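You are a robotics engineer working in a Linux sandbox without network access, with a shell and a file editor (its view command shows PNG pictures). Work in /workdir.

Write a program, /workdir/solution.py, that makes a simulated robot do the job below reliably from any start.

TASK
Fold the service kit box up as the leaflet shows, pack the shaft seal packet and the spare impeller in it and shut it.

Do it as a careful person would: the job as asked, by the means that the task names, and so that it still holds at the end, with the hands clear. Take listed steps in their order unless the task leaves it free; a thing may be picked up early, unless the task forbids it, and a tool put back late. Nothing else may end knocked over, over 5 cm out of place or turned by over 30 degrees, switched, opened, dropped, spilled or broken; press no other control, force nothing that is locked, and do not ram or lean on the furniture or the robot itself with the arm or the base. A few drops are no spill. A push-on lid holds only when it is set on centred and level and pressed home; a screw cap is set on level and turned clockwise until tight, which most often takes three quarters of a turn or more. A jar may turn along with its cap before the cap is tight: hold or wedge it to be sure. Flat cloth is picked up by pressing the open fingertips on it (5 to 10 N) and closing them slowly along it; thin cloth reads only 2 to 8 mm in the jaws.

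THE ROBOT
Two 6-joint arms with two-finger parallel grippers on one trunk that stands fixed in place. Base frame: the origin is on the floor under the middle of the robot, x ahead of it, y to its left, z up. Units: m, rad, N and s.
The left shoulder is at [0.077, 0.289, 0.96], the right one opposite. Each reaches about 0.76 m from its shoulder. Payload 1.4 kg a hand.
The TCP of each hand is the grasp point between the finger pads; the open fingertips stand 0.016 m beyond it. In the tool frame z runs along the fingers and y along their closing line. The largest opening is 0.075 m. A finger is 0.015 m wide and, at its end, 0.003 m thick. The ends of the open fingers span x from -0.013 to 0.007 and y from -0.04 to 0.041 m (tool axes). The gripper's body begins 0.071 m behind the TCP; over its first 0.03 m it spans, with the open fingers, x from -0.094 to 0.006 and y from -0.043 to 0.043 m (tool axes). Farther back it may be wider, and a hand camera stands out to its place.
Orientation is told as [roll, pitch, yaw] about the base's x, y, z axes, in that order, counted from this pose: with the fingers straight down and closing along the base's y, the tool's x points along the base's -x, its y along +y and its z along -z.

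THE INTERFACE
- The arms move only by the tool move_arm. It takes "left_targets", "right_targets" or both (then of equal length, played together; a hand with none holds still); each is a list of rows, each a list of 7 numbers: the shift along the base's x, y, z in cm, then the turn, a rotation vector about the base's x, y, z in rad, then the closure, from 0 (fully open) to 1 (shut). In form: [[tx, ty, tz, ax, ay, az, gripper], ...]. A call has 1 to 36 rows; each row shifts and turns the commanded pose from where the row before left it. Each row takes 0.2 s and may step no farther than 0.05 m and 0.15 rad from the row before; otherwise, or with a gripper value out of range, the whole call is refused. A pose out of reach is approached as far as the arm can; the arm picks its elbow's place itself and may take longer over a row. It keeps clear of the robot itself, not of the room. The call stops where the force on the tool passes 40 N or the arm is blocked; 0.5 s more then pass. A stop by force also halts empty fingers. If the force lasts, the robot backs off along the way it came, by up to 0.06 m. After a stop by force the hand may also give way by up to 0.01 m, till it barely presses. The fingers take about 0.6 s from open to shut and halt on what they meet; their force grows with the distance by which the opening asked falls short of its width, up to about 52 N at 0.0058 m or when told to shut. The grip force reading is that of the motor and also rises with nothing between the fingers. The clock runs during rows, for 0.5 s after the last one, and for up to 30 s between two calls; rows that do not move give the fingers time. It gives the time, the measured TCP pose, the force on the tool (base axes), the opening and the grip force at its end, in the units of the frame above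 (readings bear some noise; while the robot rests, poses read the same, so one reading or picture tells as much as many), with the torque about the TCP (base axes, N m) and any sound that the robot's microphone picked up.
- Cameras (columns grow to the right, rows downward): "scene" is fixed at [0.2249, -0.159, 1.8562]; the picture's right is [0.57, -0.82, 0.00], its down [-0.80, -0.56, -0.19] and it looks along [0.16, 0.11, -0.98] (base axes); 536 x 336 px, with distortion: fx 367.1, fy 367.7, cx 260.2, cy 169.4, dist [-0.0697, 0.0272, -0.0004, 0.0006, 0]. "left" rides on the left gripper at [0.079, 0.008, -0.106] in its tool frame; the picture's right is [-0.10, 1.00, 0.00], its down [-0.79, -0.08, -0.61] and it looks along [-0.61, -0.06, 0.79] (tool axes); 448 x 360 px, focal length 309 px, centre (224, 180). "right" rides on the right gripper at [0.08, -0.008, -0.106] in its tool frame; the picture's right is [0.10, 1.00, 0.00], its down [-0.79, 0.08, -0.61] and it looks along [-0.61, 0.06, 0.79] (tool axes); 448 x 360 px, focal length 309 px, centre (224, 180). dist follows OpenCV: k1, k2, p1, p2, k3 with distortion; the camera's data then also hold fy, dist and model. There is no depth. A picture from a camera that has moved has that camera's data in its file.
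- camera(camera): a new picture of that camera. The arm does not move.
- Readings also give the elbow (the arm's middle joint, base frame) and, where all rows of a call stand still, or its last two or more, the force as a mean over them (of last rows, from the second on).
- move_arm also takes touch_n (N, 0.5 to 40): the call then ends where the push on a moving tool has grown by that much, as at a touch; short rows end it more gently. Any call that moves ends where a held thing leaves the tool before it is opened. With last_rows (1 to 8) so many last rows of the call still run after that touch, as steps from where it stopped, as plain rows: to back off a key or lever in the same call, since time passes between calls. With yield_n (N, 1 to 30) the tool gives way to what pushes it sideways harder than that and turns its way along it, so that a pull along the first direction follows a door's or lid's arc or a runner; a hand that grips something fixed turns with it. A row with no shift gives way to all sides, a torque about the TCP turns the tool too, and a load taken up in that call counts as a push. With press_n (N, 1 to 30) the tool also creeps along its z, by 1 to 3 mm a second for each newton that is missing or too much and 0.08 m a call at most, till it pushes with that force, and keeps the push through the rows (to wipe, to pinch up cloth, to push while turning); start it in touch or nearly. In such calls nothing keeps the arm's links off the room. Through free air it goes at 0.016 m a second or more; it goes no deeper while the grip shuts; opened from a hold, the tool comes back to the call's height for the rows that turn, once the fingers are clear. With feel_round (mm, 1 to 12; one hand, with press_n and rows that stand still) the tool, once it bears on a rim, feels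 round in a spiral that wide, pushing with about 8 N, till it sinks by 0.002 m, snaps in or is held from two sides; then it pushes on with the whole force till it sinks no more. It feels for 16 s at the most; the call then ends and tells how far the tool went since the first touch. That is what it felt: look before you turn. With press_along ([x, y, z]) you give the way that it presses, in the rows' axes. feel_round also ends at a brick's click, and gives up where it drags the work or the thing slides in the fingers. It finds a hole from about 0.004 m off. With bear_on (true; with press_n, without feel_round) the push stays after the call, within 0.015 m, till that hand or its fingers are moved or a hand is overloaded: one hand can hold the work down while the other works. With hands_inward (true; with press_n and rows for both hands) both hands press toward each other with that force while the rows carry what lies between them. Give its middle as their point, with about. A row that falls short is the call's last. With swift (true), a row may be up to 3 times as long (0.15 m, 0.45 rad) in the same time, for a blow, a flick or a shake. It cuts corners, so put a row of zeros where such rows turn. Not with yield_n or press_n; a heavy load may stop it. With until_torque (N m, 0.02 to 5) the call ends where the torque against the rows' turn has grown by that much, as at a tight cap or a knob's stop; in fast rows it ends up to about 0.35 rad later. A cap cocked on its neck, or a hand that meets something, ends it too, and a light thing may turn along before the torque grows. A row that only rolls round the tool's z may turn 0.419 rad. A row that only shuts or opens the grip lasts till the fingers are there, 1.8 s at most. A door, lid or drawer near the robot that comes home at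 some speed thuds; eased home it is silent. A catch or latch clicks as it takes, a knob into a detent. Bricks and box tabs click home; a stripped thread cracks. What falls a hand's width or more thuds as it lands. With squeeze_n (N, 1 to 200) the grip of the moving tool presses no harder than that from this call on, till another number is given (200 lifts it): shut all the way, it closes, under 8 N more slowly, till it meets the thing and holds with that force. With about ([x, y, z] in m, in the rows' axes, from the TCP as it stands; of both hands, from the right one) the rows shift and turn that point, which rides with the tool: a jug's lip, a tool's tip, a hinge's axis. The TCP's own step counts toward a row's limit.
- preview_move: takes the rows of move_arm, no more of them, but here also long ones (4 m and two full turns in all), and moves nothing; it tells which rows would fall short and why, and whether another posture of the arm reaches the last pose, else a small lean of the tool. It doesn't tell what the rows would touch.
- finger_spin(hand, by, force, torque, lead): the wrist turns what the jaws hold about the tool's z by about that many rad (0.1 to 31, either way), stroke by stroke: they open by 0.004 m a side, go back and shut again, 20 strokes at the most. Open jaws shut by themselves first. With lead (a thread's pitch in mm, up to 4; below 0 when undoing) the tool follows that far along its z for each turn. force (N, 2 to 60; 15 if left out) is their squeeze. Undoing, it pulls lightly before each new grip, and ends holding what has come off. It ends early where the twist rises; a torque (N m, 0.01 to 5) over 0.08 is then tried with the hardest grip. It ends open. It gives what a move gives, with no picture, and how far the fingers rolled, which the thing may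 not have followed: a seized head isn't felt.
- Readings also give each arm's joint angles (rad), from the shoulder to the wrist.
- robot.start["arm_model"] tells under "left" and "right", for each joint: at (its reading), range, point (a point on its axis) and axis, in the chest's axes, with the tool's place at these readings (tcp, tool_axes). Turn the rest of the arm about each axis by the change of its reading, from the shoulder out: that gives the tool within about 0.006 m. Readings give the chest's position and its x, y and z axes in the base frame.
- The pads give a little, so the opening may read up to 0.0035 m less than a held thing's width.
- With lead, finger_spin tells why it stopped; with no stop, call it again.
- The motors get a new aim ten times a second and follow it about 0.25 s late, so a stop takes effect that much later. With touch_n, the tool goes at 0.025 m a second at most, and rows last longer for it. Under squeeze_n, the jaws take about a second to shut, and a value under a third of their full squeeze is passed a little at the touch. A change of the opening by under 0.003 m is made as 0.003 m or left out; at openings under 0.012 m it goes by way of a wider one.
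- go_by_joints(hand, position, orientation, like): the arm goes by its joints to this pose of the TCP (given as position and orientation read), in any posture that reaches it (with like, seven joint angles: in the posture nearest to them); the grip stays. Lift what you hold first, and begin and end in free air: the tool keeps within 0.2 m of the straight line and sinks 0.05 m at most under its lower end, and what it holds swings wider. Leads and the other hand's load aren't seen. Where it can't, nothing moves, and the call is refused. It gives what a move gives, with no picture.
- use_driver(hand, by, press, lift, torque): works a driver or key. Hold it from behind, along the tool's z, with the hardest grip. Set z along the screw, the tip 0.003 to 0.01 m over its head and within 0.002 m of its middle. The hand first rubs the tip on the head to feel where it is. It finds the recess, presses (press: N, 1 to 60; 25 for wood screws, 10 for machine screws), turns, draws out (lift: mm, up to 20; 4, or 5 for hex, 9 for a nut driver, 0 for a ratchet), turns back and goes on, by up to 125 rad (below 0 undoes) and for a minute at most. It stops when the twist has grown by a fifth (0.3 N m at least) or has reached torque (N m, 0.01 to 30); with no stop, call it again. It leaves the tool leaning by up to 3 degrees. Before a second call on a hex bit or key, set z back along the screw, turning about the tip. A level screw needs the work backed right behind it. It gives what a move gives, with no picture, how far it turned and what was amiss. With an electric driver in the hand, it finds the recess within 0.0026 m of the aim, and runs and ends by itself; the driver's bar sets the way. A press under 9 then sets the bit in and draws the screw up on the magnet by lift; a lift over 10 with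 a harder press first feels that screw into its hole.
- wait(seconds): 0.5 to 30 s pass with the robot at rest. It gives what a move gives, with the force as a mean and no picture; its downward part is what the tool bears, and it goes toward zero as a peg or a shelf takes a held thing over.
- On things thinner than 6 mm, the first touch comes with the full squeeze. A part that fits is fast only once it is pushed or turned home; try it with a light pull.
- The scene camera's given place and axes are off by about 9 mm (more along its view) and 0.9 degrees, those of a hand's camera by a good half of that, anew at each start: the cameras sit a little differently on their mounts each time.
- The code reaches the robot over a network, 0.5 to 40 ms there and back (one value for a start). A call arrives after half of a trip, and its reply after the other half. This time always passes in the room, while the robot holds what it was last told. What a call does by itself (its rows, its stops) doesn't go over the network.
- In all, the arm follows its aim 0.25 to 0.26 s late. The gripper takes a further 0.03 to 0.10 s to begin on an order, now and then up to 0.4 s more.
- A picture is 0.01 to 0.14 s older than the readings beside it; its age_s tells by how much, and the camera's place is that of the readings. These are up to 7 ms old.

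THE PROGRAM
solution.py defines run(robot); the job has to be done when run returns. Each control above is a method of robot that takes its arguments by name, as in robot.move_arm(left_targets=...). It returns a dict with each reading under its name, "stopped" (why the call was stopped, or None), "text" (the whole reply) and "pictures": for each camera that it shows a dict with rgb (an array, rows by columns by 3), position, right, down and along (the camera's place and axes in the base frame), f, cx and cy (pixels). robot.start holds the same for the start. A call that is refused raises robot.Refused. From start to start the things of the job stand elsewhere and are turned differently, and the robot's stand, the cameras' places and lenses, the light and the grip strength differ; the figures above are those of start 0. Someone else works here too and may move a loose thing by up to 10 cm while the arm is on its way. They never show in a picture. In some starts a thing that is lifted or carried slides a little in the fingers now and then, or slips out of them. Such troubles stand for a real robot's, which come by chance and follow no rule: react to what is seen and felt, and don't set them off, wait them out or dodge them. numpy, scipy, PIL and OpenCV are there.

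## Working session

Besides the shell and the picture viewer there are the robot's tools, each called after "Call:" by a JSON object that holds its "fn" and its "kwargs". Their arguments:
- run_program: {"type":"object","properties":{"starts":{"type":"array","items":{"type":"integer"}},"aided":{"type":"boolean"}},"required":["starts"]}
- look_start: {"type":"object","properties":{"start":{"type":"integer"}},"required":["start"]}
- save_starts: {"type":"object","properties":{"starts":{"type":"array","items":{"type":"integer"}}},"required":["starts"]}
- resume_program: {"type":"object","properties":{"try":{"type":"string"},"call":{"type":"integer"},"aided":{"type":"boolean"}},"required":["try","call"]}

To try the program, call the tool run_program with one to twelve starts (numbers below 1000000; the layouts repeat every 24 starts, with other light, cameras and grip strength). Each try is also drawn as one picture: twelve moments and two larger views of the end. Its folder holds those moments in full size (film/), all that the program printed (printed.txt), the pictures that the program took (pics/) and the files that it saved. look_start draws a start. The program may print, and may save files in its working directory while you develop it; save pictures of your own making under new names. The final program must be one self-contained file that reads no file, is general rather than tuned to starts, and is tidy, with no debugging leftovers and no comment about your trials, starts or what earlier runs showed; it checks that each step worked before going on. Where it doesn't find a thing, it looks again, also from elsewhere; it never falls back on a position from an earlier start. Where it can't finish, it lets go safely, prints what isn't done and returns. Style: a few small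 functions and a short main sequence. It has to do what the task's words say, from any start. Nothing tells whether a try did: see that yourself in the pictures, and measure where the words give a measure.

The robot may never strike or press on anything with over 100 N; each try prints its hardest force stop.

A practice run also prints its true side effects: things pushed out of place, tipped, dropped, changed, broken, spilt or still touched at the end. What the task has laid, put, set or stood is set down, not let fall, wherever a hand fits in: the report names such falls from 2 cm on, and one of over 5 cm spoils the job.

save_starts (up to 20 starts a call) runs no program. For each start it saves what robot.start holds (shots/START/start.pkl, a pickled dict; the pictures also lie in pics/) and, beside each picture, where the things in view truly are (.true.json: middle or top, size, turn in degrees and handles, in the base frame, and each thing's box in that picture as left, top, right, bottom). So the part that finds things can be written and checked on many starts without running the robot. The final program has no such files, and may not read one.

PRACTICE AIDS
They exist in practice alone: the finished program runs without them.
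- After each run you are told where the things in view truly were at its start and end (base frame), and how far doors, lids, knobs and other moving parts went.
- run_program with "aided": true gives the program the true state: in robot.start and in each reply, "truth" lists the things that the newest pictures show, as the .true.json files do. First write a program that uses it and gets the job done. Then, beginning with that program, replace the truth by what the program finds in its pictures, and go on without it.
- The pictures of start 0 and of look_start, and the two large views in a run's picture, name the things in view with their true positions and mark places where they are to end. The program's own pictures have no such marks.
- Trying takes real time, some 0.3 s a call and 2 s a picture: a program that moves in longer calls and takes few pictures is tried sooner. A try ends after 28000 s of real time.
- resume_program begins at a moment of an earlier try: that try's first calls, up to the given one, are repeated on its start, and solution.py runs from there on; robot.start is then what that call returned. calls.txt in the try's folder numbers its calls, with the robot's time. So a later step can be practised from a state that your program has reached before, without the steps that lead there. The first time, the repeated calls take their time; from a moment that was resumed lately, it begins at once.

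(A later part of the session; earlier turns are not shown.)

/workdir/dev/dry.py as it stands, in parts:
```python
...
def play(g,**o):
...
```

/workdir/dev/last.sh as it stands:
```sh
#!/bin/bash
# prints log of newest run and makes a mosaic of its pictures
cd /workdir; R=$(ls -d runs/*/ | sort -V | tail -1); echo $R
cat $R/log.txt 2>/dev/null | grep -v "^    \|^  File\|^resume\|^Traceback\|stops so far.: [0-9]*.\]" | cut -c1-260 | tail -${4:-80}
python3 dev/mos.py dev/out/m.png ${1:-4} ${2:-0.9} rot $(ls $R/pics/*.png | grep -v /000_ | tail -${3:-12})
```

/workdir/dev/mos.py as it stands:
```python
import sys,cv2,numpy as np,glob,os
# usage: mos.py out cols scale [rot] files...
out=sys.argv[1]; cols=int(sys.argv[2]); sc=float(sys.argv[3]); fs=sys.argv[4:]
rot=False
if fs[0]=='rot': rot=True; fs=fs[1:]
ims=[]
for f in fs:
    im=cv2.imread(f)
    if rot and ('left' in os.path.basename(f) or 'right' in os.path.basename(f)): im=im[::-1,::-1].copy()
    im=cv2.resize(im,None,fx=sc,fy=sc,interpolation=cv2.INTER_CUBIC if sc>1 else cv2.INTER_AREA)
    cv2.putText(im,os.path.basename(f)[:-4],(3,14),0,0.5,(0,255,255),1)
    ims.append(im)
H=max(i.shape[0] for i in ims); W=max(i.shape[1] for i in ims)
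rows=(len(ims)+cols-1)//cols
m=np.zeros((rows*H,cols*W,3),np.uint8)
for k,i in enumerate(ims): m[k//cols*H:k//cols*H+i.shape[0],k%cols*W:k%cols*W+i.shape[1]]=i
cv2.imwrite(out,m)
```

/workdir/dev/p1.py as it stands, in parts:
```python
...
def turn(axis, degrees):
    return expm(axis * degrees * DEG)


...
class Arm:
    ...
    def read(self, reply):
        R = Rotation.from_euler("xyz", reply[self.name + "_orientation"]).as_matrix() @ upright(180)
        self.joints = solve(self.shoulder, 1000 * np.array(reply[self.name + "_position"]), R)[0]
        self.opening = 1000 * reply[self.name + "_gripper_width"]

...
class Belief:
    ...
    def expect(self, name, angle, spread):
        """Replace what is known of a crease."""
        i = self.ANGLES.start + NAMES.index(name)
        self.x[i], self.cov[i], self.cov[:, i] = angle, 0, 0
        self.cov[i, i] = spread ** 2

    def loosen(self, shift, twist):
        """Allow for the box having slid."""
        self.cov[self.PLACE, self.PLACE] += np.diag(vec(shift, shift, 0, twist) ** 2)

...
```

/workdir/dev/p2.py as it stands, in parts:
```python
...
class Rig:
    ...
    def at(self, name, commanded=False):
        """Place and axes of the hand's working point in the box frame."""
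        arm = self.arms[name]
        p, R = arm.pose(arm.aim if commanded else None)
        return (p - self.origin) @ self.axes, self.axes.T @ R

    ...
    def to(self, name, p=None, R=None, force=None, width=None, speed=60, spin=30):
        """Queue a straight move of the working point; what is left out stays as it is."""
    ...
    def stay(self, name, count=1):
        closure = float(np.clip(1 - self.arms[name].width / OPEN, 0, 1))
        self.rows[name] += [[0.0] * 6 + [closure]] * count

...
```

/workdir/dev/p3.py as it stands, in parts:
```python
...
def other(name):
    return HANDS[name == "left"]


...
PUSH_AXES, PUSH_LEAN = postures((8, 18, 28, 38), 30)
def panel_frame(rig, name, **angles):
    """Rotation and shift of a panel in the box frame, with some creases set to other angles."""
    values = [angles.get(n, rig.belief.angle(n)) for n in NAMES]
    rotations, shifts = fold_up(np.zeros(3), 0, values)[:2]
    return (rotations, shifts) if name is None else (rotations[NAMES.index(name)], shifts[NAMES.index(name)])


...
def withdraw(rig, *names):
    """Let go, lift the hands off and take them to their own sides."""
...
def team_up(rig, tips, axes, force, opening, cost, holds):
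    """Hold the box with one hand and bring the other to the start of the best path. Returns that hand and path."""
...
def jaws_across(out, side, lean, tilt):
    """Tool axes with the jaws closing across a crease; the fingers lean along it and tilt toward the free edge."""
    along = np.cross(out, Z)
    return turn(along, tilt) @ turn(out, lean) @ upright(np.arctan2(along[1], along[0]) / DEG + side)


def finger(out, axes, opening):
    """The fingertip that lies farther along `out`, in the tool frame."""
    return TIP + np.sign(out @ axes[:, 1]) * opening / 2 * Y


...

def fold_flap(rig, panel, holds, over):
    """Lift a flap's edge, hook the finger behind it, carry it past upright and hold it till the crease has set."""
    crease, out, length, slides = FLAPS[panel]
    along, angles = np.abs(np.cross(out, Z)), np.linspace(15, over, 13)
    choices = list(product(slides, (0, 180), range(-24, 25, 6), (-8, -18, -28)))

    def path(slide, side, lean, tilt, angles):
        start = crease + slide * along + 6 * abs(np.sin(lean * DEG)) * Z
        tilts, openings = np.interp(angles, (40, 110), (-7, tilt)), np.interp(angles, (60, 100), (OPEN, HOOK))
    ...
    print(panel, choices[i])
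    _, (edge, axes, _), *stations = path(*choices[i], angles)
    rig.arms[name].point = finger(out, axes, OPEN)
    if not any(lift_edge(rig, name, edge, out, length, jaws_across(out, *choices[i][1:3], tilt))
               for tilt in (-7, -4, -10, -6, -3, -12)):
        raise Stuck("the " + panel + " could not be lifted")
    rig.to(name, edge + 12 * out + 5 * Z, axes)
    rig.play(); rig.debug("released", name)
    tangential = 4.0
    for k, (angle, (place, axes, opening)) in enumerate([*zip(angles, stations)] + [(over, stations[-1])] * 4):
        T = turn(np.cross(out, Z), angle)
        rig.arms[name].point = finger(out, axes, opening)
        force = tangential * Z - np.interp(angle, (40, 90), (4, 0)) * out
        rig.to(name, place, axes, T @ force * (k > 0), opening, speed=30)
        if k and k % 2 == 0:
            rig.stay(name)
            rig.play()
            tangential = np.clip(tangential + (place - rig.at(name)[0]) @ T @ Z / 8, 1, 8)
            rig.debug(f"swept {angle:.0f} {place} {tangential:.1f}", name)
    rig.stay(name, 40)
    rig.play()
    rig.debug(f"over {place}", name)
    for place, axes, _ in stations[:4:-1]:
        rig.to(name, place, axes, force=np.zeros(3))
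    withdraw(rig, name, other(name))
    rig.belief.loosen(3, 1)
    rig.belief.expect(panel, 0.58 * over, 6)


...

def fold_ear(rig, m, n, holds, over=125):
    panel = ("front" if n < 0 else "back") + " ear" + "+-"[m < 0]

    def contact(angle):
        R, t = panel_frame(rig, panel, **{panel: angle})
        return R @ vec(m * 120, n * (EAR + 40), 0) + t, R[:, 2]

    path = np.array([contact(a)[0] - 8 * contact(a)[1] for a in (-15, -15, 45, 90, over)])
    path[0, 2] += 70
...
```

```bash
cd /workdir; dev/last.sh 4 0.9 12 120
```

```text
runs/062_start21/
right [ 1.   0.8 16.5] z [ 1.2  2.1 -9.7] x [-0.3  9.8  2.1] hold [40. 20.  4.] [-1.7  0.4 -9.8] [-9.5  2.5  1.7]
56 hold 0.84 l:40,20,2 P0,1,-17 w75.0 g0 box[426  47 741] 54 t0
look 0.97
side- (0, 0, -12, -28)
59 at edge r:-137,-0,1 P6,0,-5 w75.0 g0
61 lifted r:-130,-1,27 P9,0,-0 w75.0 g0 s-=27
62 released r:-152,1,6 P0,-1,1 w75.0 g0 s-=10
63 swept 36 [-128.6    0.    13.5] 4.1 r:-133,-1,16 P7,1,-2 w75.0 g1 s-=21
64 swept 56 [-114.8    0.    32.5] 5.8 r:-127,-1,27 P7,1,0 w75.0 g0 s-=35
65 swept 76 [-97.4   0.   41.8] 3.6 r:-81,-1,48 P4,-0,-0 w55.5 g1 s-=97
66 swept 97 [-83.1   0.   43.1] 2.2 r:-71,-3,50 P3,0,-2 w31.5 g1 s-=109
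67 swept 118 [-69.1   0.   39.4] 2.1 r:-66,0,42 P3,-0,-1 w28.5 g1 s-=118
68 swept 138 [-57.4   0.   31. ] 2.2 r:-56,0,34 P2,0,-4 w28.5 g0 fe-=-1 s-=135 be-=-1
69 swept 138 [-57.4   0.   31. ] 2.4 r:-56,0,34 P3,0,-4 w28.5 g0
70 swept 138 [-57.4   0.   31. ] 2.5 r:-56,0,34 P3,0,-4 w28.5 g0
72 over [-57.4   0.   31. ] r:-55,0,34 P3,0,-4 w28.5 g0 fe-=-3 be-=-3
76 == side1 box[427  48 741] 54 t0 fe-=-1 s-=80 be-=-1 | est[431.7  39.  743.9  53.6] s-=80
left [ 1.1  0.8 -0.2] z [-1.2  0.  -9.9] x [ 0. 10. -0.] hold [-40.  60.   6.] [ 5.  -0.  -8.7] [-8.7  0.  -5. ]
79 hold 0.99 r:-45,62,1 P1,0,-18 w74.5 g0
look 0.94
side+ (40, 180, 0, -28)
82 at edge l:137,39,-0 P-6,-0,-2 w75.0 g0
84 lifted l:128,38,28 P-10,-0,3 w75.0 g0 s+=31
85 released l:153,38,6 P-0,0,1 w75.0 g0 s+=12
86 swept 36 [128.6  40.   12.2] 4.0 l:131,41,14 P-6,-1,3 w75.0 g0 s+=25
87 swept 56 [114.8  40.   31.3] 4.2 l:117,42,32 P-5,-0,1 w75.0 g1 s+=51
88 swept 76 [97.4 40.  40.5] 3.9 l:95,42,42 P-4,-0,-0 w56.8 g2 s+=77
89 swept 97 [83.1 40.  41.9] 3.9 l:83,41,45 P-4,-0,-1 w31.6 g2 s+=96
90 swept 118 [69.1 40.  38.1] 3.9 l:68,41,41 P-4,0,-3 w27.8 g0 s+=116
91 swept 138 [57.4 40.  29.7] 4.1 l:56,40,33 P-3,0,-5 w27.7 g0 be+=-1 s+=135 fe+=-1
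92 swept 138 [57.4 40.  29.7] 4.3 l:56,40,33 P-3,0,-5 w27.7 g0
93 swept 138 [57.4 40.  29.7] 4.4 l:55,40,33 P-3,0,-5 w27.7 g0 be+=-3 fe+=-3
95 over [57.4 40.  29.7] l:55,40,32 P-3,0,-5 w27.7 g0 s+=136
99 == side2 box[427  48 742] 54 t0 s-=80 be+=-1 s+=81 fe+=-1 | est[431.3  37.4 744.4  53.5] s-=80 s+=80
slide left 0.9807872770187743 [86.5  5.  26. ]
102 hold 1.00 l:86,7,21 P-0,-0,2 w2.3 g25 s+=90
103 slid l:72,65,27 P-0,-0,1 w2.3 g25 box[373  69 744] 56 t1 s+=89
look 1.0
108 == move3 box[373  69 742] 56 t0 s-=80 s+=81 | est[379.3  56.6 744.5  55.6] s-=79 s+=80
left [ 0.7  0.9 43.4] z [-1.2 -0.7 -9.9] x [-8.6 -5.   1.4] hold [-86.5  50.   26. ] [  0.   0. -10.] [ -0. -10.   0.]
111 hold 0.43 r:-86,48,23 P-0,0,1 w2.3 g25 s-=90
look 0.77
114 swept 32 l:85,-113,33 P-1,0,0 w0.0 g8 s+=88 fe+=11
115 swept 79 l:65,-106,41 P-1,1,-1 w0.0 g8 box[372  67 747] 56 t3 s-=94 s+=91 fe+=37
117 over l:54,-89,48 P-1,2,0 w0.0 g9 box[366  70 751] 57 t6 s-=97 fe+=57
122 == ear1 box[367  69 742] 57 t0 s-=80 s+=81 fe+=32 | est[377.4  58.5 744.7  55.3] s-=80 s+=81 fe+=32
right [ 0.8  0.9 35.2] z [ 0.   1.4 -9.9] x [-8.7  5.   0.7] hold [86.5 50.  26. ] [-0.  -1.7 -9.8] [ 0.   9.8 -1.7]
125 hold 0.89 l:86,50,24 P0,0,-0 w2.3 g32 s+=90
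look 0.91
128 swept 32 r:-88,-119,36 P0,1,-2 w0.0 g11 fe-=13 s-=88
129 swept 79 r:-53,-93,42 P-0,1,-1 w0.0 g11 fe-=63
131 over r:-56,-57,41 P-0,1,-1 w0.0 g11 fe-=122 s-=78
136 == ear2 box[365  70 741] 56 t0 fe-=72 s-=77 s+=81 fe+=32 | est[371.   59.7 745.1  54.7] s-=77 s+=80 fe-=72 fe+=32
```

```bash
cd /workdir; python3 - <<'E'
s=open('dev/p3.py').read()
i=s.index("    tangential = 4.0\n"); j=s.index("    withdraw(rig, name, other(name))\n    rig.belief.loosen(3, 1)")
s=s[:i]+'''    turns = [turn(np.cross(out, Z), angle) for angle in angles]
    sweep(rig, name, 4.0, [(place, axes, opening, finger(out, axes, opening), T @ Z, T @ out * np.interp(angle, (40, 90), (-4, 0)))
                           for (place, axes, opening), angle, T in zip(stations, angles, turns)])
    for place, axes, _ in stations[:4:-1]:
        rig.to(name, place, axes, force=np.zeros(3))
'''+s[j:]
s=s.replace('''def fold_flap(''','''def sweep(rig, name, push, stations, rows_held=40):
    """Carry a panel through stations of (place, tool axes, opening, point of the hand, pushing direction, other force).

    The soft arm only keeps to the path if it is led by the panel's resistance, so that push is corrected on the way.
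    """
    most = push + 4
    for k, (place, axes, opening, point, normal, force) in enumerate(stations + stations[-1:] * 4):
        rig.arms[name].point = point
        rig.to(name, place, axes, (push * normal + force) * (k > 0), opening, speed=30)
        if k and k % 2 == 0:
            rig.stay(name)
            rig.play()
            push = np.clip(push + np.clip((place - rig.at(name)[0]) @ normal / 9, -1.2, 1.2), 0.5, most)
            if k % 4 == 0: rig.debug(f"swept {place} {push:.1f}", name)
    rig.stay(name, rows_held)
    rig.play()
    rig.debug("held", name)
    return push


def fold_flap(''')
i=s.index("def fold_ear(")
s=s[:i]+'''# the shut fingers up to 18 mm above their tips
SHUT_TIP = np.array([[x - 1.1 * up * (x < 0), y + np.sign(y) * 0.35 * up, -up] for x in (-6, 6) for y in (-3, 3) for up in (0, 18)])


def fold_ear(rig, m, n, holds, over=128):
    """Push an ear in with the shut fingers and hold it till its crease has set."""
    panel = ("front" if n < 0 else "back") + " ear" + "+-"[m < 0]

    def contact(angle):
        R, t = panel_frame(rig, panel, **{panel: angle})
        return R @ vec(m * 122, n * (EAR + 40), 0) + t, R[:, 2]

    angles = np.linspace(rig.belief.angle(panel) - 18, over, 13)
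    places, normals = map(np.array, zip(*map(contact, angles)))
    bulk = np.einsum("aij,kj,si->ask", PUSH_AXES, SHUT_TIP, normals).max(2)
    paths = places - bulk[..., None] * normals
    tips = np.concatenate([paths[:, :1] + 60 * Z, paths[:, ::4]], 1)
    name, i = team_up(rig, tips, np.stack([PUSH_AXES] * 5, 1), 1.8 * np.r_[[0 * Z], normals[::4]], 0,
                      PUSH_LEAN / 50 + bulk.max(1) / 25, holds)
    rig.to(name, paths[i, 0] + 40 * Z, width=1)
    rig.stay(name, 4)
    sweep(rig, name, 1.8, [(place, PUSH_AXES[i], 1, TIP, normal, 0) for place, normal in zip(paths[i], normals)])
    for place in paths[i, :4:-1]:
        rig.to(name, place, force=np.zeros(3))
    withdraw(rig, name, other(name))
    rig.belief.loosen(3, 1)
    rig.belief.expect(panel, 0.58 * over, 8)


def roll_front(rig, holds):
    """Raise the front wall, roll its inner wall over the ears and squeeze the two together till the tabs click."""
    def inner_face(front, roll, radius=36):
        R, t = panel_frame(rig, "inner", front=front, top=roll / 2, inner=roll / 2)
        return R @ vec(0, -136.5 - radius, 0) + t, R[:, 2]

    # front wall's angle, roll of the inner wall, the fingers' tilt and their opening
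    steps = [(18, 0, 30, 1), (35, 0, 30, 1), (50, 0, 30, 1), (65, 0, 30, 1), (78, 0, 30, 1), (90, 0, 30, 1),
             (90, 18, 30, 1), (90, 36, 30, 20), (90, 54, 25, 40), (90, 72, 20, 55), (90, 90, 15, 55), (90, 105, 10, 50), (90, 120, 5, 45)]

    def path(slide, side, lean, steps):
        stations = []
        for front, roll, tilt, opening in steps:
            place, normal = inner_face(front, roll)
            axes = jaws_across(-Y, side, lean, -tilt)
            stations.append((place + slide * X, axes, opening, finger(Y, axes, opening + 3), normal, 0))
        return stations
'''
open('dev/p3.py','w').write(s)
E
```

```text
(no output)
```

```bash
cd /workdir; ls; wc -l dev/*.py solution.py; cat solution.py; ls dev/ck
```

```text
dev
pics
runs
shots
solution.py
start0
    85 dev/ctl.py
    12 dev/dbg.py
    60 dev/devkit.py
    25 dev/dry.py
    98 dev/exp_over.py
    17 dev/fitguard.py
    32 dev/fitguard2.py
    92 dev/lib.py
    17 dev/mos.py
    12 dev/mosaic.py
   494 dev/p1.py
   119 dev/p1b.py
   144 dev/p2.py
   456 dev/p3.py
   237 dev/p3_old.py
   309 dev/p3_pinch.py
   236 dev/p3_pump.py
   280 dev/p3_two.py
    73 dev/plan.py
    25 dev/rect.py
    17 dev/scan.py
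    22 dev/sol_055.py
    24 dev/sol_058.py
    39 dev/sol_base.py
    19 dev/t1.py
    17 dev/t10.py
    12 dev/t2.py
    21 dev/t3.py
    16 dev/t4.py
    36 dev/t5.py
    12 dev/t6.py
    19 dev/t7.py
    39 dev/t8.py
    15 dev/t9.py
    18 dev/tab.py
    51 dev/vis0.py
    24 solution.py
  3224 total
import sys; sys.path.insert(0,'/workdir/dev')
from p3 import *
from devkit import *
def dbg(g,tag,h=''): show(g,tag,h[:1])
Rig.debug=dbg
def truebox(g):
    c,yaw=g.robot.box(); g.belief.x[:2]=c[:2]; g.belief.x[3]=yaw; g.use_box_frame()
def trueang(g):
    g.picture('scene')
    for n in NAMES[1:]:
        if n in g.robot.T and abs(g.robot.ang(n)-g.belief.angle(n))>1.5: g.belief.expect(n,g.robot.ang(n),2)
    g.belief.loosen(2,0.5)
def calib(g):
    truebox(g); withdraw(g,*HANDS)
    for h in HANDS: calibrate(g,h); withdraw(g,h)
def move1(g):
    for k in range(2): slide_box(g,(420,70),45,pins(g,BASE_PLACES))
def side1(g): fold_flap(g,'side-',pins(g,BASE_PLACES,{'side-':138}),138); trueang(g)
def side2(g): fold_flap(g,'side+',pins(g,BASE_PLACES,{'side+':138}),138); trueang(g)
def move2(g): drag_blank(g,(425,30),62)
def move3(g): slide_box(g,(375,60),55,grips([1,-1]))
def ear1(g): fold_ear(g,1,-1,grips([1,-1])); trueang(g)
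def ear2(g): fold_ear(g,-1,-1,grips([1,-1])); trueang(g)
def run(robot): staged(robot,Rig,[calib,move1,move2,side1,side2,move3,ear1,ear2])
030_start21_calib.key
030_start21_calib.pkl
055_start21_move1.key
055_start21_move1.pkl
061_start21_move2.key
061_start21_move2.pkl
062_start21_ear1.key
062_start21_ear1.pkl
062_start21_ear2.key
062_start21_ear2.pkl
062_start21_move3.key
062_start21_move3.pkl
062_start21_side1.key
062_start21_side1.pkl
062_start21_side2.key
062_start21_side2.pkl
```

```bash
cd /workdir; cat dev/p1.py
```

```text
"""Fold the service kit box, pack the seal packet and the impeller in it, and shut it.

Lengths are in mm, angles in degrees (joint angles in rad), forces in N. The box frame has its origin on the
table under the middle of the base, X toward a side wall, Y toward the lid and Z up.
"""
import cv2
import numpy as np
from scipy.ndimage import gaussian_filter, map_coordinates
from scipy.spatial.transform import Rotation

DEG = np.pi / 180
X, Y, Z = np.eye(3)
HANDS = ("left", "right")
TABLE = 740.0


class Stuck(Exception):
    """A step cannot be completed."""


# ---------------------------------------------------------------- geometry

def vec(*v):
    return np.array(v, float)


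def unit(v):
    return v / np.linalg.norm(v, axis=-1, keepdims=True)


def expm(v):
    return Rotation.from_rotvec(v).as_matrix()


def logm(R):
    return Rotation.from_matrix(R).as_rotvec()


def turn(axis, degrees):
    return expm(axis * degrees * DEG)


def heading(degrees):
    return vec(np.cos(degrees * DEG), np.sin(degrees * DEG), 0)


def upright(camera_side):
    """Tool axes with the fingers straight down and the camera toward the given heading."""
    x = heading(camera_side)
    return np.stack([x, np.cross(-Z, x), -Z], 1)


class View:
    """A pinhole camera with its picture."""

    def __init__(self, picture, position=None, axes=None):
        self.rgb = picture["rgb"].astype(np.float32)
        self.position = 1000 * np.array(picture["position"]) if position is None else position
        self.axes = np.stack([picture[k] for k in ("right", "down", "along")], 1) if axes is None else axes
        self.focal = vec(picture["f"], picture.get("fy", picture["f"]))
        self.centre = vec(picture["cx"], picture["cy"])
        self.dist = picture.get("dist")

    def project(self, points):
        local = (points - self.position) @ self.axes
        xy = local[..., :2] / np.maximum(local[..., 2:], 1)
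        if self.dist is not None:
            k1, k2, p1, p2, k3 = self.dist[:5]
            x, y = xy[..., 0], xy[..., 1]
            r2 = np.minimum(x * x + y * y, 2)
            radial = 1 + r2 * (k1 + r2 * (k2 + r2 * k3))
            xy = np.stack([x * radial + 2 * p1 * x * y + p2 * (r2 + 2 * x * x),
                           y * radial + 2 * p2 * x * y + p1 * (r2 + 2 * y * y)], -1)
        return xy * self.focal + self.centre


def sample(image, uv, outside=0.0):
    return map_coordinates(image, [uv[..., 1], uv[..., 0]], order=1, cval=outside)


# ---------------------------------------------------------------- the blank

CARD = 3.0
SIDE, EAR, END, LID, FLAP, WING = 86.5, 73.2, 76.6, 129.7, 272.0, 82.0


def blank_panels():
    """name: (parent, point on the crease, folding axis, outline), all as the blank lies flat."""
    def both(half):
        return half + [(-x, y) for x, y in half[::-1]]

    panels = {
        "base": (None, (0, 0), X, both([(SIDE, -END), (SIDE, END)])),
        "front": ("base", (0, -END), -X, both([(88, -129.6), (88, -END)])),
        "top": ("front", (0, -129.6), -X, both([(86, -136.5), (86, -129.6)])),
        "inner": ("top", (0, -136.5), -X, both([(81.2, -185.8), (84.4, -136.5)])),
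        "back": ("base", (0, END), X, both([(88, END), (88, LID)])),
        "lid": ("back", (0, LID), X, both([(WING, LID), (WING, FLAP)])),
        "flap": ("lid", (0, FLAP), X, both([(74, FLAP), (62, 316.7)])),
    }
    for m, tag in ((1, "+"), (-1, "-")):
        panels["side" + tag] = ("base", (m * SIDE, 0), -m * Y,
                                [(m * x, y) for x, y in ((SIDE, -EAR), (140, -EAR), (140, EAR), (SIDE, EAR))])
        for n, end in ((-1, "front"), (1, "back")):
            outline = ((90, EAR), (138, EAR), (138, 112), (128, 132), (90, 132))
            panels[f"{end} ear{tag}"] = ("side" + tag, (0, n * EAR), n * X, [(m * x, n * y) for x, y in outline])
        outline = ((WING, 135.5), (92, 137.5), (103, 146), (116, 163.5), (127.5, 184), (127.5, 247), (WING, 265.5))
        panels["wing" + tag] = ("lid", (m * WING, 0), -m * Y, [(m * x, y) for x, y in outline])
    return panels


PANELS = blank_panels()
NAMES = list(PANELS)


def outline_sides(outline):
    """Start, end and outward normal of each side of a convex outline."""
    a = np.array(outline, float)
    b = np.roll(a, -1, 0)
    normal = unit((b - a)[:, ::-1] * [1, -1])
    return a, b, normal * np.sign(np.sum(normal * (a - a.mean(0)), 1))[:, None]


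def blank_edges(spacing=4.0):
    """Points along the outlines: place, outward normal, panel, and the crease they lie on (0 for a cut edge)."""
    rows = []
    for i, (name, (_, _, _, outline)) in enumerate(PANELS.items()):
        for a, b, normal in zip(*outline_sides(outline)):
            crease = 0
            for j, (parent, point, axis, _) in enumerate(PANELS.values()):
                on_line = abs(normal @ axis[:2]) < 0.01 and abs(normal @ (a - point)) < 0.5
                if j and on_line and (j == i or parent == name):
                    crease = j
            length = np.linalg.norm(b - a)
            for u in np.arange(3, length - 2, spacing):
                p = a + (b - a) * u / length
                tab = name == "inner" and normal[1] < -0.99 and 27 < abs(p[0]) < 68
                if not tab:
                    rows.append([*p, CARD / 2, *normal, 0, i, crease])
    rows = np.array(rows)
    return rows[:, :3], rows[:, 3:6], rows[:, 6].astype(int), rows[:, 7].astype(int)


EDGE_POINT, EDGE_NORMAL, EDGE_PANEL, EDGE_CREASE = blank_edges()
OUTLINES = [outline_sides(p[3]) for p in PANELS.values()]
MOVES = np.eye(len(NAMES), dtype=bool)
for _i, (_parent, *_) in enumerate(PANELS.values()):
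    if _parent:
        MOVES[_i] |= MOVES[NAMES.index(_parent)]


def fold_up(origin, yaw, angles):
    """Rotation and shift of every panel, and point and axis of its crease, for the given crease angles."""
    rotations, shifts, points, axes = [], [], [], []
    for (parent, point, axis, _), angle in zip(PANELS.values(), angles):
        i = NAMES.index(parent) if parent else None
        R, t = (rotations[i], shifts[i]) if parent else (turn(Z, yaw), origin)
        point = vec(*point, CARD / 2)
        points.append(R @ point + t)
        axes.append(R @ axis)
        rotations.append(R @ turn(axis, angle if parent else 0))
        shifts.append(points[-1] - rotations[-1] @ point)
    return tuple(map(np.array, (rotations, shifts, points, axes)))


def first_hit(eye, targets, rotations, shifts, skip):
    """How far along each ray (1 at its target) the nearest panel other than `skip` is met."""
    nearest = np.full(len(targets), np.inf)
    for i, (R, t, (corners, _, normals)) in enumerate(zip(rotations, shifts, OUTLINES)):
        start, ray = (eye - t) @ R, (targets - eye) @ R
        reach = (CARD / 2 - start[2]) / np.where(np.abs(ray[:, 2]) < 1e-6, 1e-6, ray[:, 2])
        at = start[:2] + reach[:, None] * ray[:, :2]
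        inside = (at @ normals.T - np.sum(corners * normals, 1) < 1).all(1)
        nearest = np.where(inside & (reach > 0) & (skip != i), np.minimum(nearest, reach), nearest)
    return nearest


# ---------------------------------------------------------------- the arms

LINKS = np.array([[0, 0, 0], [20, 0, 0], [0, 0, 264], [-60, 0, 245], [0, 0, 74], [0, 0, 0]], float)
JOINT_AXES = np.array([Z, Y, Y, Y, X, Z])
WRIST_TO_TCP = vec(44, 0, 166.3)
JOINT_LOW = vec(-2.58, -1.53, 0.3, -1.536, -1.53, -2.059)
JOINT_HIGH = vec(2.58, 2.05, 3.05, 1.536, 1.53, 2.059)
STIFFNESS = 1000 * vec(80, 80, 80, 10, 10, 10)
FRICTION = vec(0.003, 0.013, 0.009, 0.007, 0.0085, 0.007)
DROOP = vec(0, 0.003, -0.007, 0.003, 0, 0)
TIP = vec(0, 0, 16)
OPEN = 75.0


def chain(shoulder, joints):
    """TCP, tool axes, and the axis and a point of every joint, for any number of postures."""
    turns = expm((JOINT_AXES * joints[..., None]).reshape(-1, 3)).reshape(*joints.shape, 3, 3)
    R, p, axes, points = np.broadcast_to(np.eye(3), turns[..., 0, :, :].shape), shoulder, [], []
    for k in range(6):
        p = p + R @ LINKS[k]
        axes.append(R @ JOINT_AXES[k])
        points.append(p)
        R = R @ turns[..., k, :, :]
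    return p + R @ WRIST_TO_TCP, R, np.stack(axes, -2), np.stack(points, -2)


def solve(shoulder, tcp, R):
    """Joint angles for any number of poses, and the margin (rad) that each keeps to the arm's limits."""
    wrist = tcp - R @ WRIST_TO_TCP - shoulder
    swing = np.arctan2(wrist[..., 1], wrist[..., 0])
    c, s = np.cos(swing)[..., None], np.sin(swing)[..., None]
    ahead, aside = c * R[..., 0, :] + s * R[..., 1, :], c * R[..., 1, :] - s * R[..., 0, :]
    pitch = np.arctan2(ahead[..., 2], R[..., 2, 2]) % (2 * np.pi)
    out = np.hypot(wrist[..., 0], wrist[..., 1]) - LINKS[1, 0] - LINKS[4, 2] * np.sin(pitch)
    up = wrist[..., 2] - LINKS[4, 2] * np.cos(pitch)
    upper, fore = LINKS[2, 2], np.linalg.norm(LINKS[3])
    stretch = (out ** 2 + up ** 2 - upper ** 2 - fore ** 2) / (2 * upper * fore)
    bend = np.arccos(np.clip(stretch, -1, 1))
    lift = np.arctan2(out, up) - np.arctan2(fore * np.sin(bend), upper + fore * np.cos(bend))
    elbow = bend - np.arctan2(LINKS[3, 0], LINKS[3, 2])
    joints = np.stack([swing, lift, elbow, pitch - lift - elbow, -np.arcsin(np.clip(aside[..., 2], -1, 1)),
                       np.arctan2(aside[..., 0], aside[..., 1])], -1)
    margin = np.minimum(joints - JOINT_LOW, JOINT_HIGH - joints).min(-1)
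    return joints, np.minimum(margin, 2 * (0.98 - stretch))


def gravity_load(shoulder, joints):
    """The weight's torque on each joint, scaled to about one."""
    tcp, R, axes, points = chain(shoulder, joints)
    masses = ((1.0, points[1:3].mean(0), 2), (1.0, points[2:4].mean(0), 3), (0.85, points[4], 4),
              (0.7, tcp + R @ vec(-40, 0, -110), 6))
    torque = sum((np.arange(6) < n) * np.sum(np.cross(at - points, -9.81 * kg * Z) * axes, 1) for kg, at, n in masses)
    return torque / vec(1000, 6000, 3000, 1000, 1000, 1000)


class Arm:
    """One arm: its readings, its calibration, and the rows that bring a point of the hand to a goal."""

    # joint offsets, sag of four joints, camera shift and camera turn
    SPREAD = np.r_[[1.3 * DEG] * 3, [2 * DEG] * 3, [0.5 * DEG] * 4, [5.0] * 3, [0.5 * DEG] * 3]
    USUAL = np.r_[[0] * 6, vec(0.5, 0.2, 1.0, 1.0) * DEG, [0] * 6]

    def __init__(self, name, start, calibration):
        self.name, self.cal = name, calibration
        self.shoulder = 1000 * np.array(start["chest position"]) + vec(60, 300 if name == "left" else -300, 0)
        self.read(start)
        tcp, R = chain(self.shoulder, self.joints)[:2]
        view = View(start["pictures"][name])
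        self.mount = (view.position - tcp) @ R, R.T @ view.axes
        self.point, self.width = TIP, self.opening
        self.fingers = None
        self.rest()

    def read(self, reply):
        R = Rotation.from_euler("xyz", reply[self.name + "_orientation"]).as_matrix() @ upright(180)
        self.joints = solve(self.shoulder, 1000 * np.array(reply[self.name + "_position"]), R)[0]
        self.opening = 1000 * reply[self.name + "_gripper_width"]

    def rest(self):
        """Take the measured posture as the commanded one."""
        self.aim, self.sent = self.joints, self.joints
        self.sliding, self.force = np.zeros(6), np.zeros(3)

    def slack(self, joints):
        return self.cal[:6] + np.r_[0, self.cal[6:10], 0] * gravity_load(self.shoulder, joints)

    def pose(self, joints=None):
        """Where the chosen point of the hand truly is, and the tool axes."""
        joints = self.joints if joints is None else joints
        tcp, R = chain(self.shoulder, joints + self.slack(joints))[:2]
        return tcp + R @ self.point, R

    def camera(self):
        """Place and axes of the hand camera, and how both change with the calibration."""
        tcp, R, axes, points = chain(self.shoulder, self.joints + self.slack(self.joints))
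        position = tcp + R @ (self.mount[0] + self.cal[10:13])
        twists = np.c_[np.cross(axes, position - points), axes]
        sag = (twists * gravity_load(self.shoulder, self.joints)[:, None])[1:5]
        change = np.r_[twists, sag, np.kron(np.eye(2), R.T)]
        return position, R @ expm(self.cal[13:16]) @ self.mount[1], change.T

    def push(self):
        """The force that the hand exerts, from how far the joints are held back."""
        tcp, R, axes, points = chain(self.shoulder, self.joints)
        lever = np.cross(axes, tcp + R @ self.point - points) / (STIFFNESS * FRICTION)[:, None]
        lag = (self.sent - self.joints - DROOP) / FRICTION - 0.7 * self.sliding
        return np.linalg.lstsq(lever, lag, rcond=None)[0]

    def row(self, p, R, force, width):
        """One row toward a true pose, led by what friction and the wanted force will hold the joints back."""
        joints, margin = solve(self.shoulder, p - R @ self.point, R)
        if margin < -0.08:
            raise Stuck(f"a pose is out of the {self.name} arm's reach")
        _, _, axes, points = chain(self.shoulder, joints)
        aim = joints - self.slack(joints)
        self.sliding = np.clip(self.sliding + (aim - self.aim) / 0.004, -1, 1)
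        lead = np.cross(axes, p - points) @ force / STIFFNESS + FRICTION * self.sliding + DROOP
        sent = np.clip(aim + lead, JOINT_LOW + 0.01, JOINT_HIGH - 0.01)
        (p0, R0), (p1, R1) = chain(self.shoulder, self.sent)[:2], chain(self.shoulder, sent)[:2]
        self.aim, self.sent, self.force, self.width = aim, sent, force, width
        return [*map(float, (p1 - p0) / 10), *map(float, logm(R1 @ R0.T)), float(np.clip(1 - width / OPEN, 0, 1))]


def finger_hull(side, opening):
    """Corners of one finger in the tool frame."""
    corners = [(6, 0, 16), (-6, 0, 16), (6, 3, 16), (-6, 3, 16), (7, 0, -65), (7, 32, -42), (7, 32, -65),
               (-70, 0, -42), (-70, 32, -42)]
    return np.array(corners, float) * [1, side, 1] + side * opening / 2 * Y


def hand_hulls(arm):
    """Convex pieces that cover the hand and the forearm, in the base frame."""
    tcp, R, _, points = chain(arm.shoulder, arm.joints + arm.slack(arm.joints))
    cube = np.array([[x, y, z] for x in (-1, 1) for y in (-1, 1) for z in (-1, 1)], float)
    hulls = [tcp + finger_hull(side, arm.opening) @ R.T for side in (1, -1)]
    hulls.append(tcp + (vec(-44, 0, -115) + cube * [52, 58, 55]) @ R.T)
    hulls.append(tcp + (vec(50, 0, -125) + cube * [60, 25, 25]) @ R.T)
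    return hulls + [np.r_[a + 40 * cube, b + 40 * cube] for a, b in zip(points[1:4], points[2:5])]


def covered(view, hulls, margin):
    """The pixels that convex pieces hide, widened by a margin."""
    mask = np.zeros(view.rgb.shape[:2], np.uint8)
    for hull in hulls:
        hull = np.concatenate([hull, (hull[:, None] + hull[None]).reshape(-1, 3) / 2])
        hull = hull[(hull - view.position) @ view.axes[:, 2] > 15]
        if len(hull):
            cv2.fillConvexPoly(mask, cv2.convexHull(view.project(hull).astype(np.int32)), 1)
    return cv2.dilate(mask, cv2.getStructuringElement(cv2.MORPH_ELLIPSE, (2 * margin + 1,) * 2)) > 0


# ---------------------------------------------------------------- what is known of the box and the arms

class Belief:
    """A Kalman estimate of the box's place, its crease angles and both arms' calibration, fed by pictures."""

    PLACE, ANGLES = slice(0, 4), slice(4, 4 + len(NAMES))
    CAL = {"left": slice(ANGLES.stop, ANGLES.stop + 16), "right": slice(ANGLES.stop + 16, ANGLES.stop + 32)}

    def __init__(self, start):
        self.x = np.r_[0, 0, TABLE, 0, np.zeros(len(NAMES)), Arm.USUAL, Arm.USUAL]
        self.cov = np.diag(np.r_[15, 15, 3, 3, np.full(len(NAMES), 0.05), Arm.SPREAD, Arm.SPREAD] ** 2)
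        self.arms = {name: Arm(name, start, self.x[self.CAL[name]]) for name in HANDS}

    @property
    def origin(self):
        return self.x[:3].copy()

    @property
    def axes(self):
        return turn(Z, self.x[3])

    @property
    def angles(self):
        return self.x[self.ANGLES]

    def place_box(self, place, yaw):
        """Adopt a rough place."""
        self.x[:2], self.x[3] = place[:2], yaw
        self.loosen(6, 2)

    def angle(self, name):
        return self.x[self.ANGLES][NAMES.index(name)]

    def expect(self, name, angle, spread):
        """Replace what is known of a crease."""
        i = self.ANGLES.start + NAMES.index(name)
        self.x[i], self.cov[i], self.cov[:, i] = angle, 0, 0
        self.cov[i, i] = spread ** 2

    def loosen(self, shift, twist):
        """Allow for the box having slid."""
        self.cov[self.PLACE, self.PLACE] += np.diag(vec(shift, shift, 0, twist) ** 2)

    def folded(self):
        return fold_up(self.origin, self.x[3], self.x[self.ANGLES])

    def hand_view(self, name, picture, jitter=np.zeros(6)):
        position, axes, _ = self.arms[name].camera()
        return View(picture, position + jitter[:3], expm(jitter[3:]) @ axes)

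    def motion_in(self, view, name, points):
        """How the pixels of fixed points move with the state and with the camera's own jitter."""
        pixel = np.stack([view.project(points + 0.01 * e) - view.project(points) for e in np.eye(3)], -1) / 0.01
        jitter = -np.concatenate([pixel, np.cross((points - view.position)[:, None], pixel)], -1)
        state = np.zeros((len(points), 2, len(self.x)))
        state[..., self.CAL[name]] = jitter @ self.arms[name].camera()[2]
        return pixel, np.concatenate([state, jitter], -1)

    def see_fingertips(self, name, pictures):
        """Fix the camera's mount by the tips of the open fingers, which stay dark in every picture."""
        arm = self.arms[name]
        brightest = np.max([gaussian_filter(p["rgb"].mean(2), 0.6) for p in pictures], 0)
        tips = np.array([[5.5, side * 39.5, 16] for side in (1, -1)])

        def pixels(cal):
            return View(pictures[0], arm.mount[0] + cal[10:13], expm(cal[13:16]) @ arm.mount[1]).project(tips).ravel()

        found = []
        for u, v in pixels(np.zeros(16)).reshape(2, 2).astype(int):
            patch = brightest[v - 55:v + 75, u - 55:u + 55]
            level = (np.percentile(patch, 3) + np.percentile(patch[:15], 50)) / 2
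            labels = cv2.connectedComponents((patch < level).astype(np.uint8))[1]
            finger = np.isin(labels, labels[-1][labels[-1] > 0])
            top = np.flatnonzero(finger.sum(1) >= 2)
            if not len(top) or top[0] < 3:
                return False
            rows = slice(top[0] - 1, top[0] + 3)
            column = np.nonzero(finger[rows])[1].mean()
            profile = sample(patch, np.c_[np.full(50, column), top[0] - 3 + np.arange(50) / 10])
            found += [u - 55 + column, v - 55 + top[0] - 3 + np.argmax(profile < level) / 10]
        for _ in range(1):
            H = np.zeros((4, len(self.x)))
            H[:, self.CAL[name]] = np.stack([pixels(arm.cal + 1e-4 * e) - pixels(arm.cal) for e in np.eye(16)], 1) / 1e-4
            gain = self.cov @ H.T @ np.linalg.inv(H @ self.cov @ H.T + 0.5 ** 2 * np.eye(4))
            self.x += gain @ (found - pixels(arm.cal))
            self.cov -= gain @ H @ self.cov
        return True

    def visible_edges(self, view, hidden):
        """Outline points that this camera sees, their image normals, and whether card lies behind them."""
        rotations, shifts, _, _ = self.folded()
        R = rotations[EDGE_PANEL]
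        points = np.einsum("nij,nj->ni", R, EDGE_POINT) + shifts[EDGE_PANEL]
        outward, face = np.einsum("nij,nj->ni", R, EDGE_NORMAL), R[:, :, 2]
        facing = np.sum(unit(view.position - points) * face, 1)
        points += (np.sign(facing) * CARD / 2)[:, None] * face
        uv = view.project(points)
        normal = unit((view.project(points + 0.1 * np.cross(outward, face)) - uv)[:, ::-1] * [1, -1] + 1e-9)
        normal *= np.sign(np.sum((view.project(points + 0.1 * outward) - uv) * normal, 1))[:, None]
        seen = (EDGE_CREASE == 0) & (np.abs(facing) > 0.2) & ((points - view.position) @ view.axes[:, 2] > 40)
        seen &= sample(hidden, uv, 1) < 0.5
        seen &= first_hit(view.position, points, rotations, shifts, EDGE_PANEL) > 0.99
        on_card = np.isfinite(first_hit(view.position, points + 5 * outward, rotations, shifts, EDGE_PANEL))
        return points[seen], uv[seen], normal[seen], EDGE_PANEL[seen], on_card[seen]

    def see_box(self, name, picture):
        """Fit the box's outline to a hand camera's picture. Returns the share of the outline that agrees."""
        n = len(self.x)
        drift = np.zeros(n)
        drift[self.CAL[name]][:6] = 0.04 * DEG
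        prior = np.r_[self.x, np.zeros(6)]
        information = np.linalg.inv(np.pad(self.cov + np.diag(drift ** 2), (0, 6))
                                    + np.diag(np.r_[np.zeros(n), [0.6] * 3, [0.12 * DEG] * 3] ** 2))
        state, cov = prior.copy(), np.linalg.inv(information)
        view = self.hand_view(name, picture)
        own = self.arms[name]
        other = self.arms[HANDS[name == "left"]]
        hidden = covered(view, hand_hulls(own)[:3], 8) | covered(view, hand_hulls(other), 8)
        hidden = hidden.astype(np.float32)
        brown = gaussian_filter(view.rgb[..., 0] - view.rgb[..., 2], 0.8)
        for shrink in (1, 0.8, 0.6, 0.4, 0.25, 0.15, 0.08, 0.04, 0.02):
            view = self.hand_view(name, picture, state[n:])
            points, uv, normal, panel, on_card = (a for a in self.visible_edges(view, hidden))
            points, uv, normal, panel = (a[~on_card] for a in (points, uv, normal, panel))
            if len(points) < 10:
                break
            pixel, H = self.motion_in(view, name, points)
            _, _, creases, axes = self.folded()
            H[..., :3] = pixel
            H[..., 3] = np.einsum("nij,nj->ni", pixel, np.cross(Z, points - self.origin)) * DEG
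            swing = np.cross(axes, points[:, None] - creases) * MOVES[panel][..., None] * DEG
            H[..., self.ANGLES][..., 1:] = np.einsum("nij,nkj->nik", pixel, swing[:, 1:])
            H = np.einsum("ni,nik->nk", normal, H)
            reach = np.clip(3 * shrink * np.sqrt(np.sum(H @ cov * H, 1)), 3, 60)
            offset, strength = nearest_edge(brown, hidden, uv, normal, reach)
            found = strength > 0.2 * np.percentile(brown, 95)
            step = np.zeros(n + 6)
            for k in range(10):
                scale = np.maximum(0.7, reach * (1 if k < 2 else 0.2))
                weight = found / (1 + ((offset - H @ step) / scale) ** 2) ** 2 / (reach / 2) ** 2
                total = information + (H.T * weight) @ H
                step = np.linalg.solve(total, (H.T * weight) @ offset - information @ (state - prior))
            state += step
            self.x[:] = state[:n]
        else:
            agree = found & (np.abs(offset - H @ step) < 1.5)
            self.last_fit = view, uv, agree
            if agree.mean() > 0.4:
                self.cov = np.linalg.inv(total)[:n, :n]
                return agree.mean()
        self.x[:] = prior[:n]
        return 0.0


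def nearest_edge(image, hidden, uv, normal, reach):
    """Offset and size of the clearest drop in the image along each normal, near ones preferred."""
    steps = np.arange(-reach.max() - 2, reach.max() + 2.1, 0.5)
    line = uv[:, None] + normal[:, None] * steps[:, None]
    values, blocked = sample(image, line), sample(hidden, line, 1) > 0
    drop = np.where(blocked[:, :-6] | blocked[:, 6:], 0, values[:, :-6] - values[:, 6:])
    steps = steps[3:-3]
    away = np.abs(steps) / reach[:, None]
    best = np.clip(np.where(away <= 1, drop * (1 - 0.4 * away), -1).argmax(1), 1, len(steps) - 2)
    before, peak, after = (drop[np.arange(len(uv)), best + k] for k in (-1, 0, 1))
    fine = np.clip(0.5 * (before - after) / np.minimum(before - 2 * peak + after, -1e-6), -1, 1)
    return steps[best] + 0.5 * fine, peak
```

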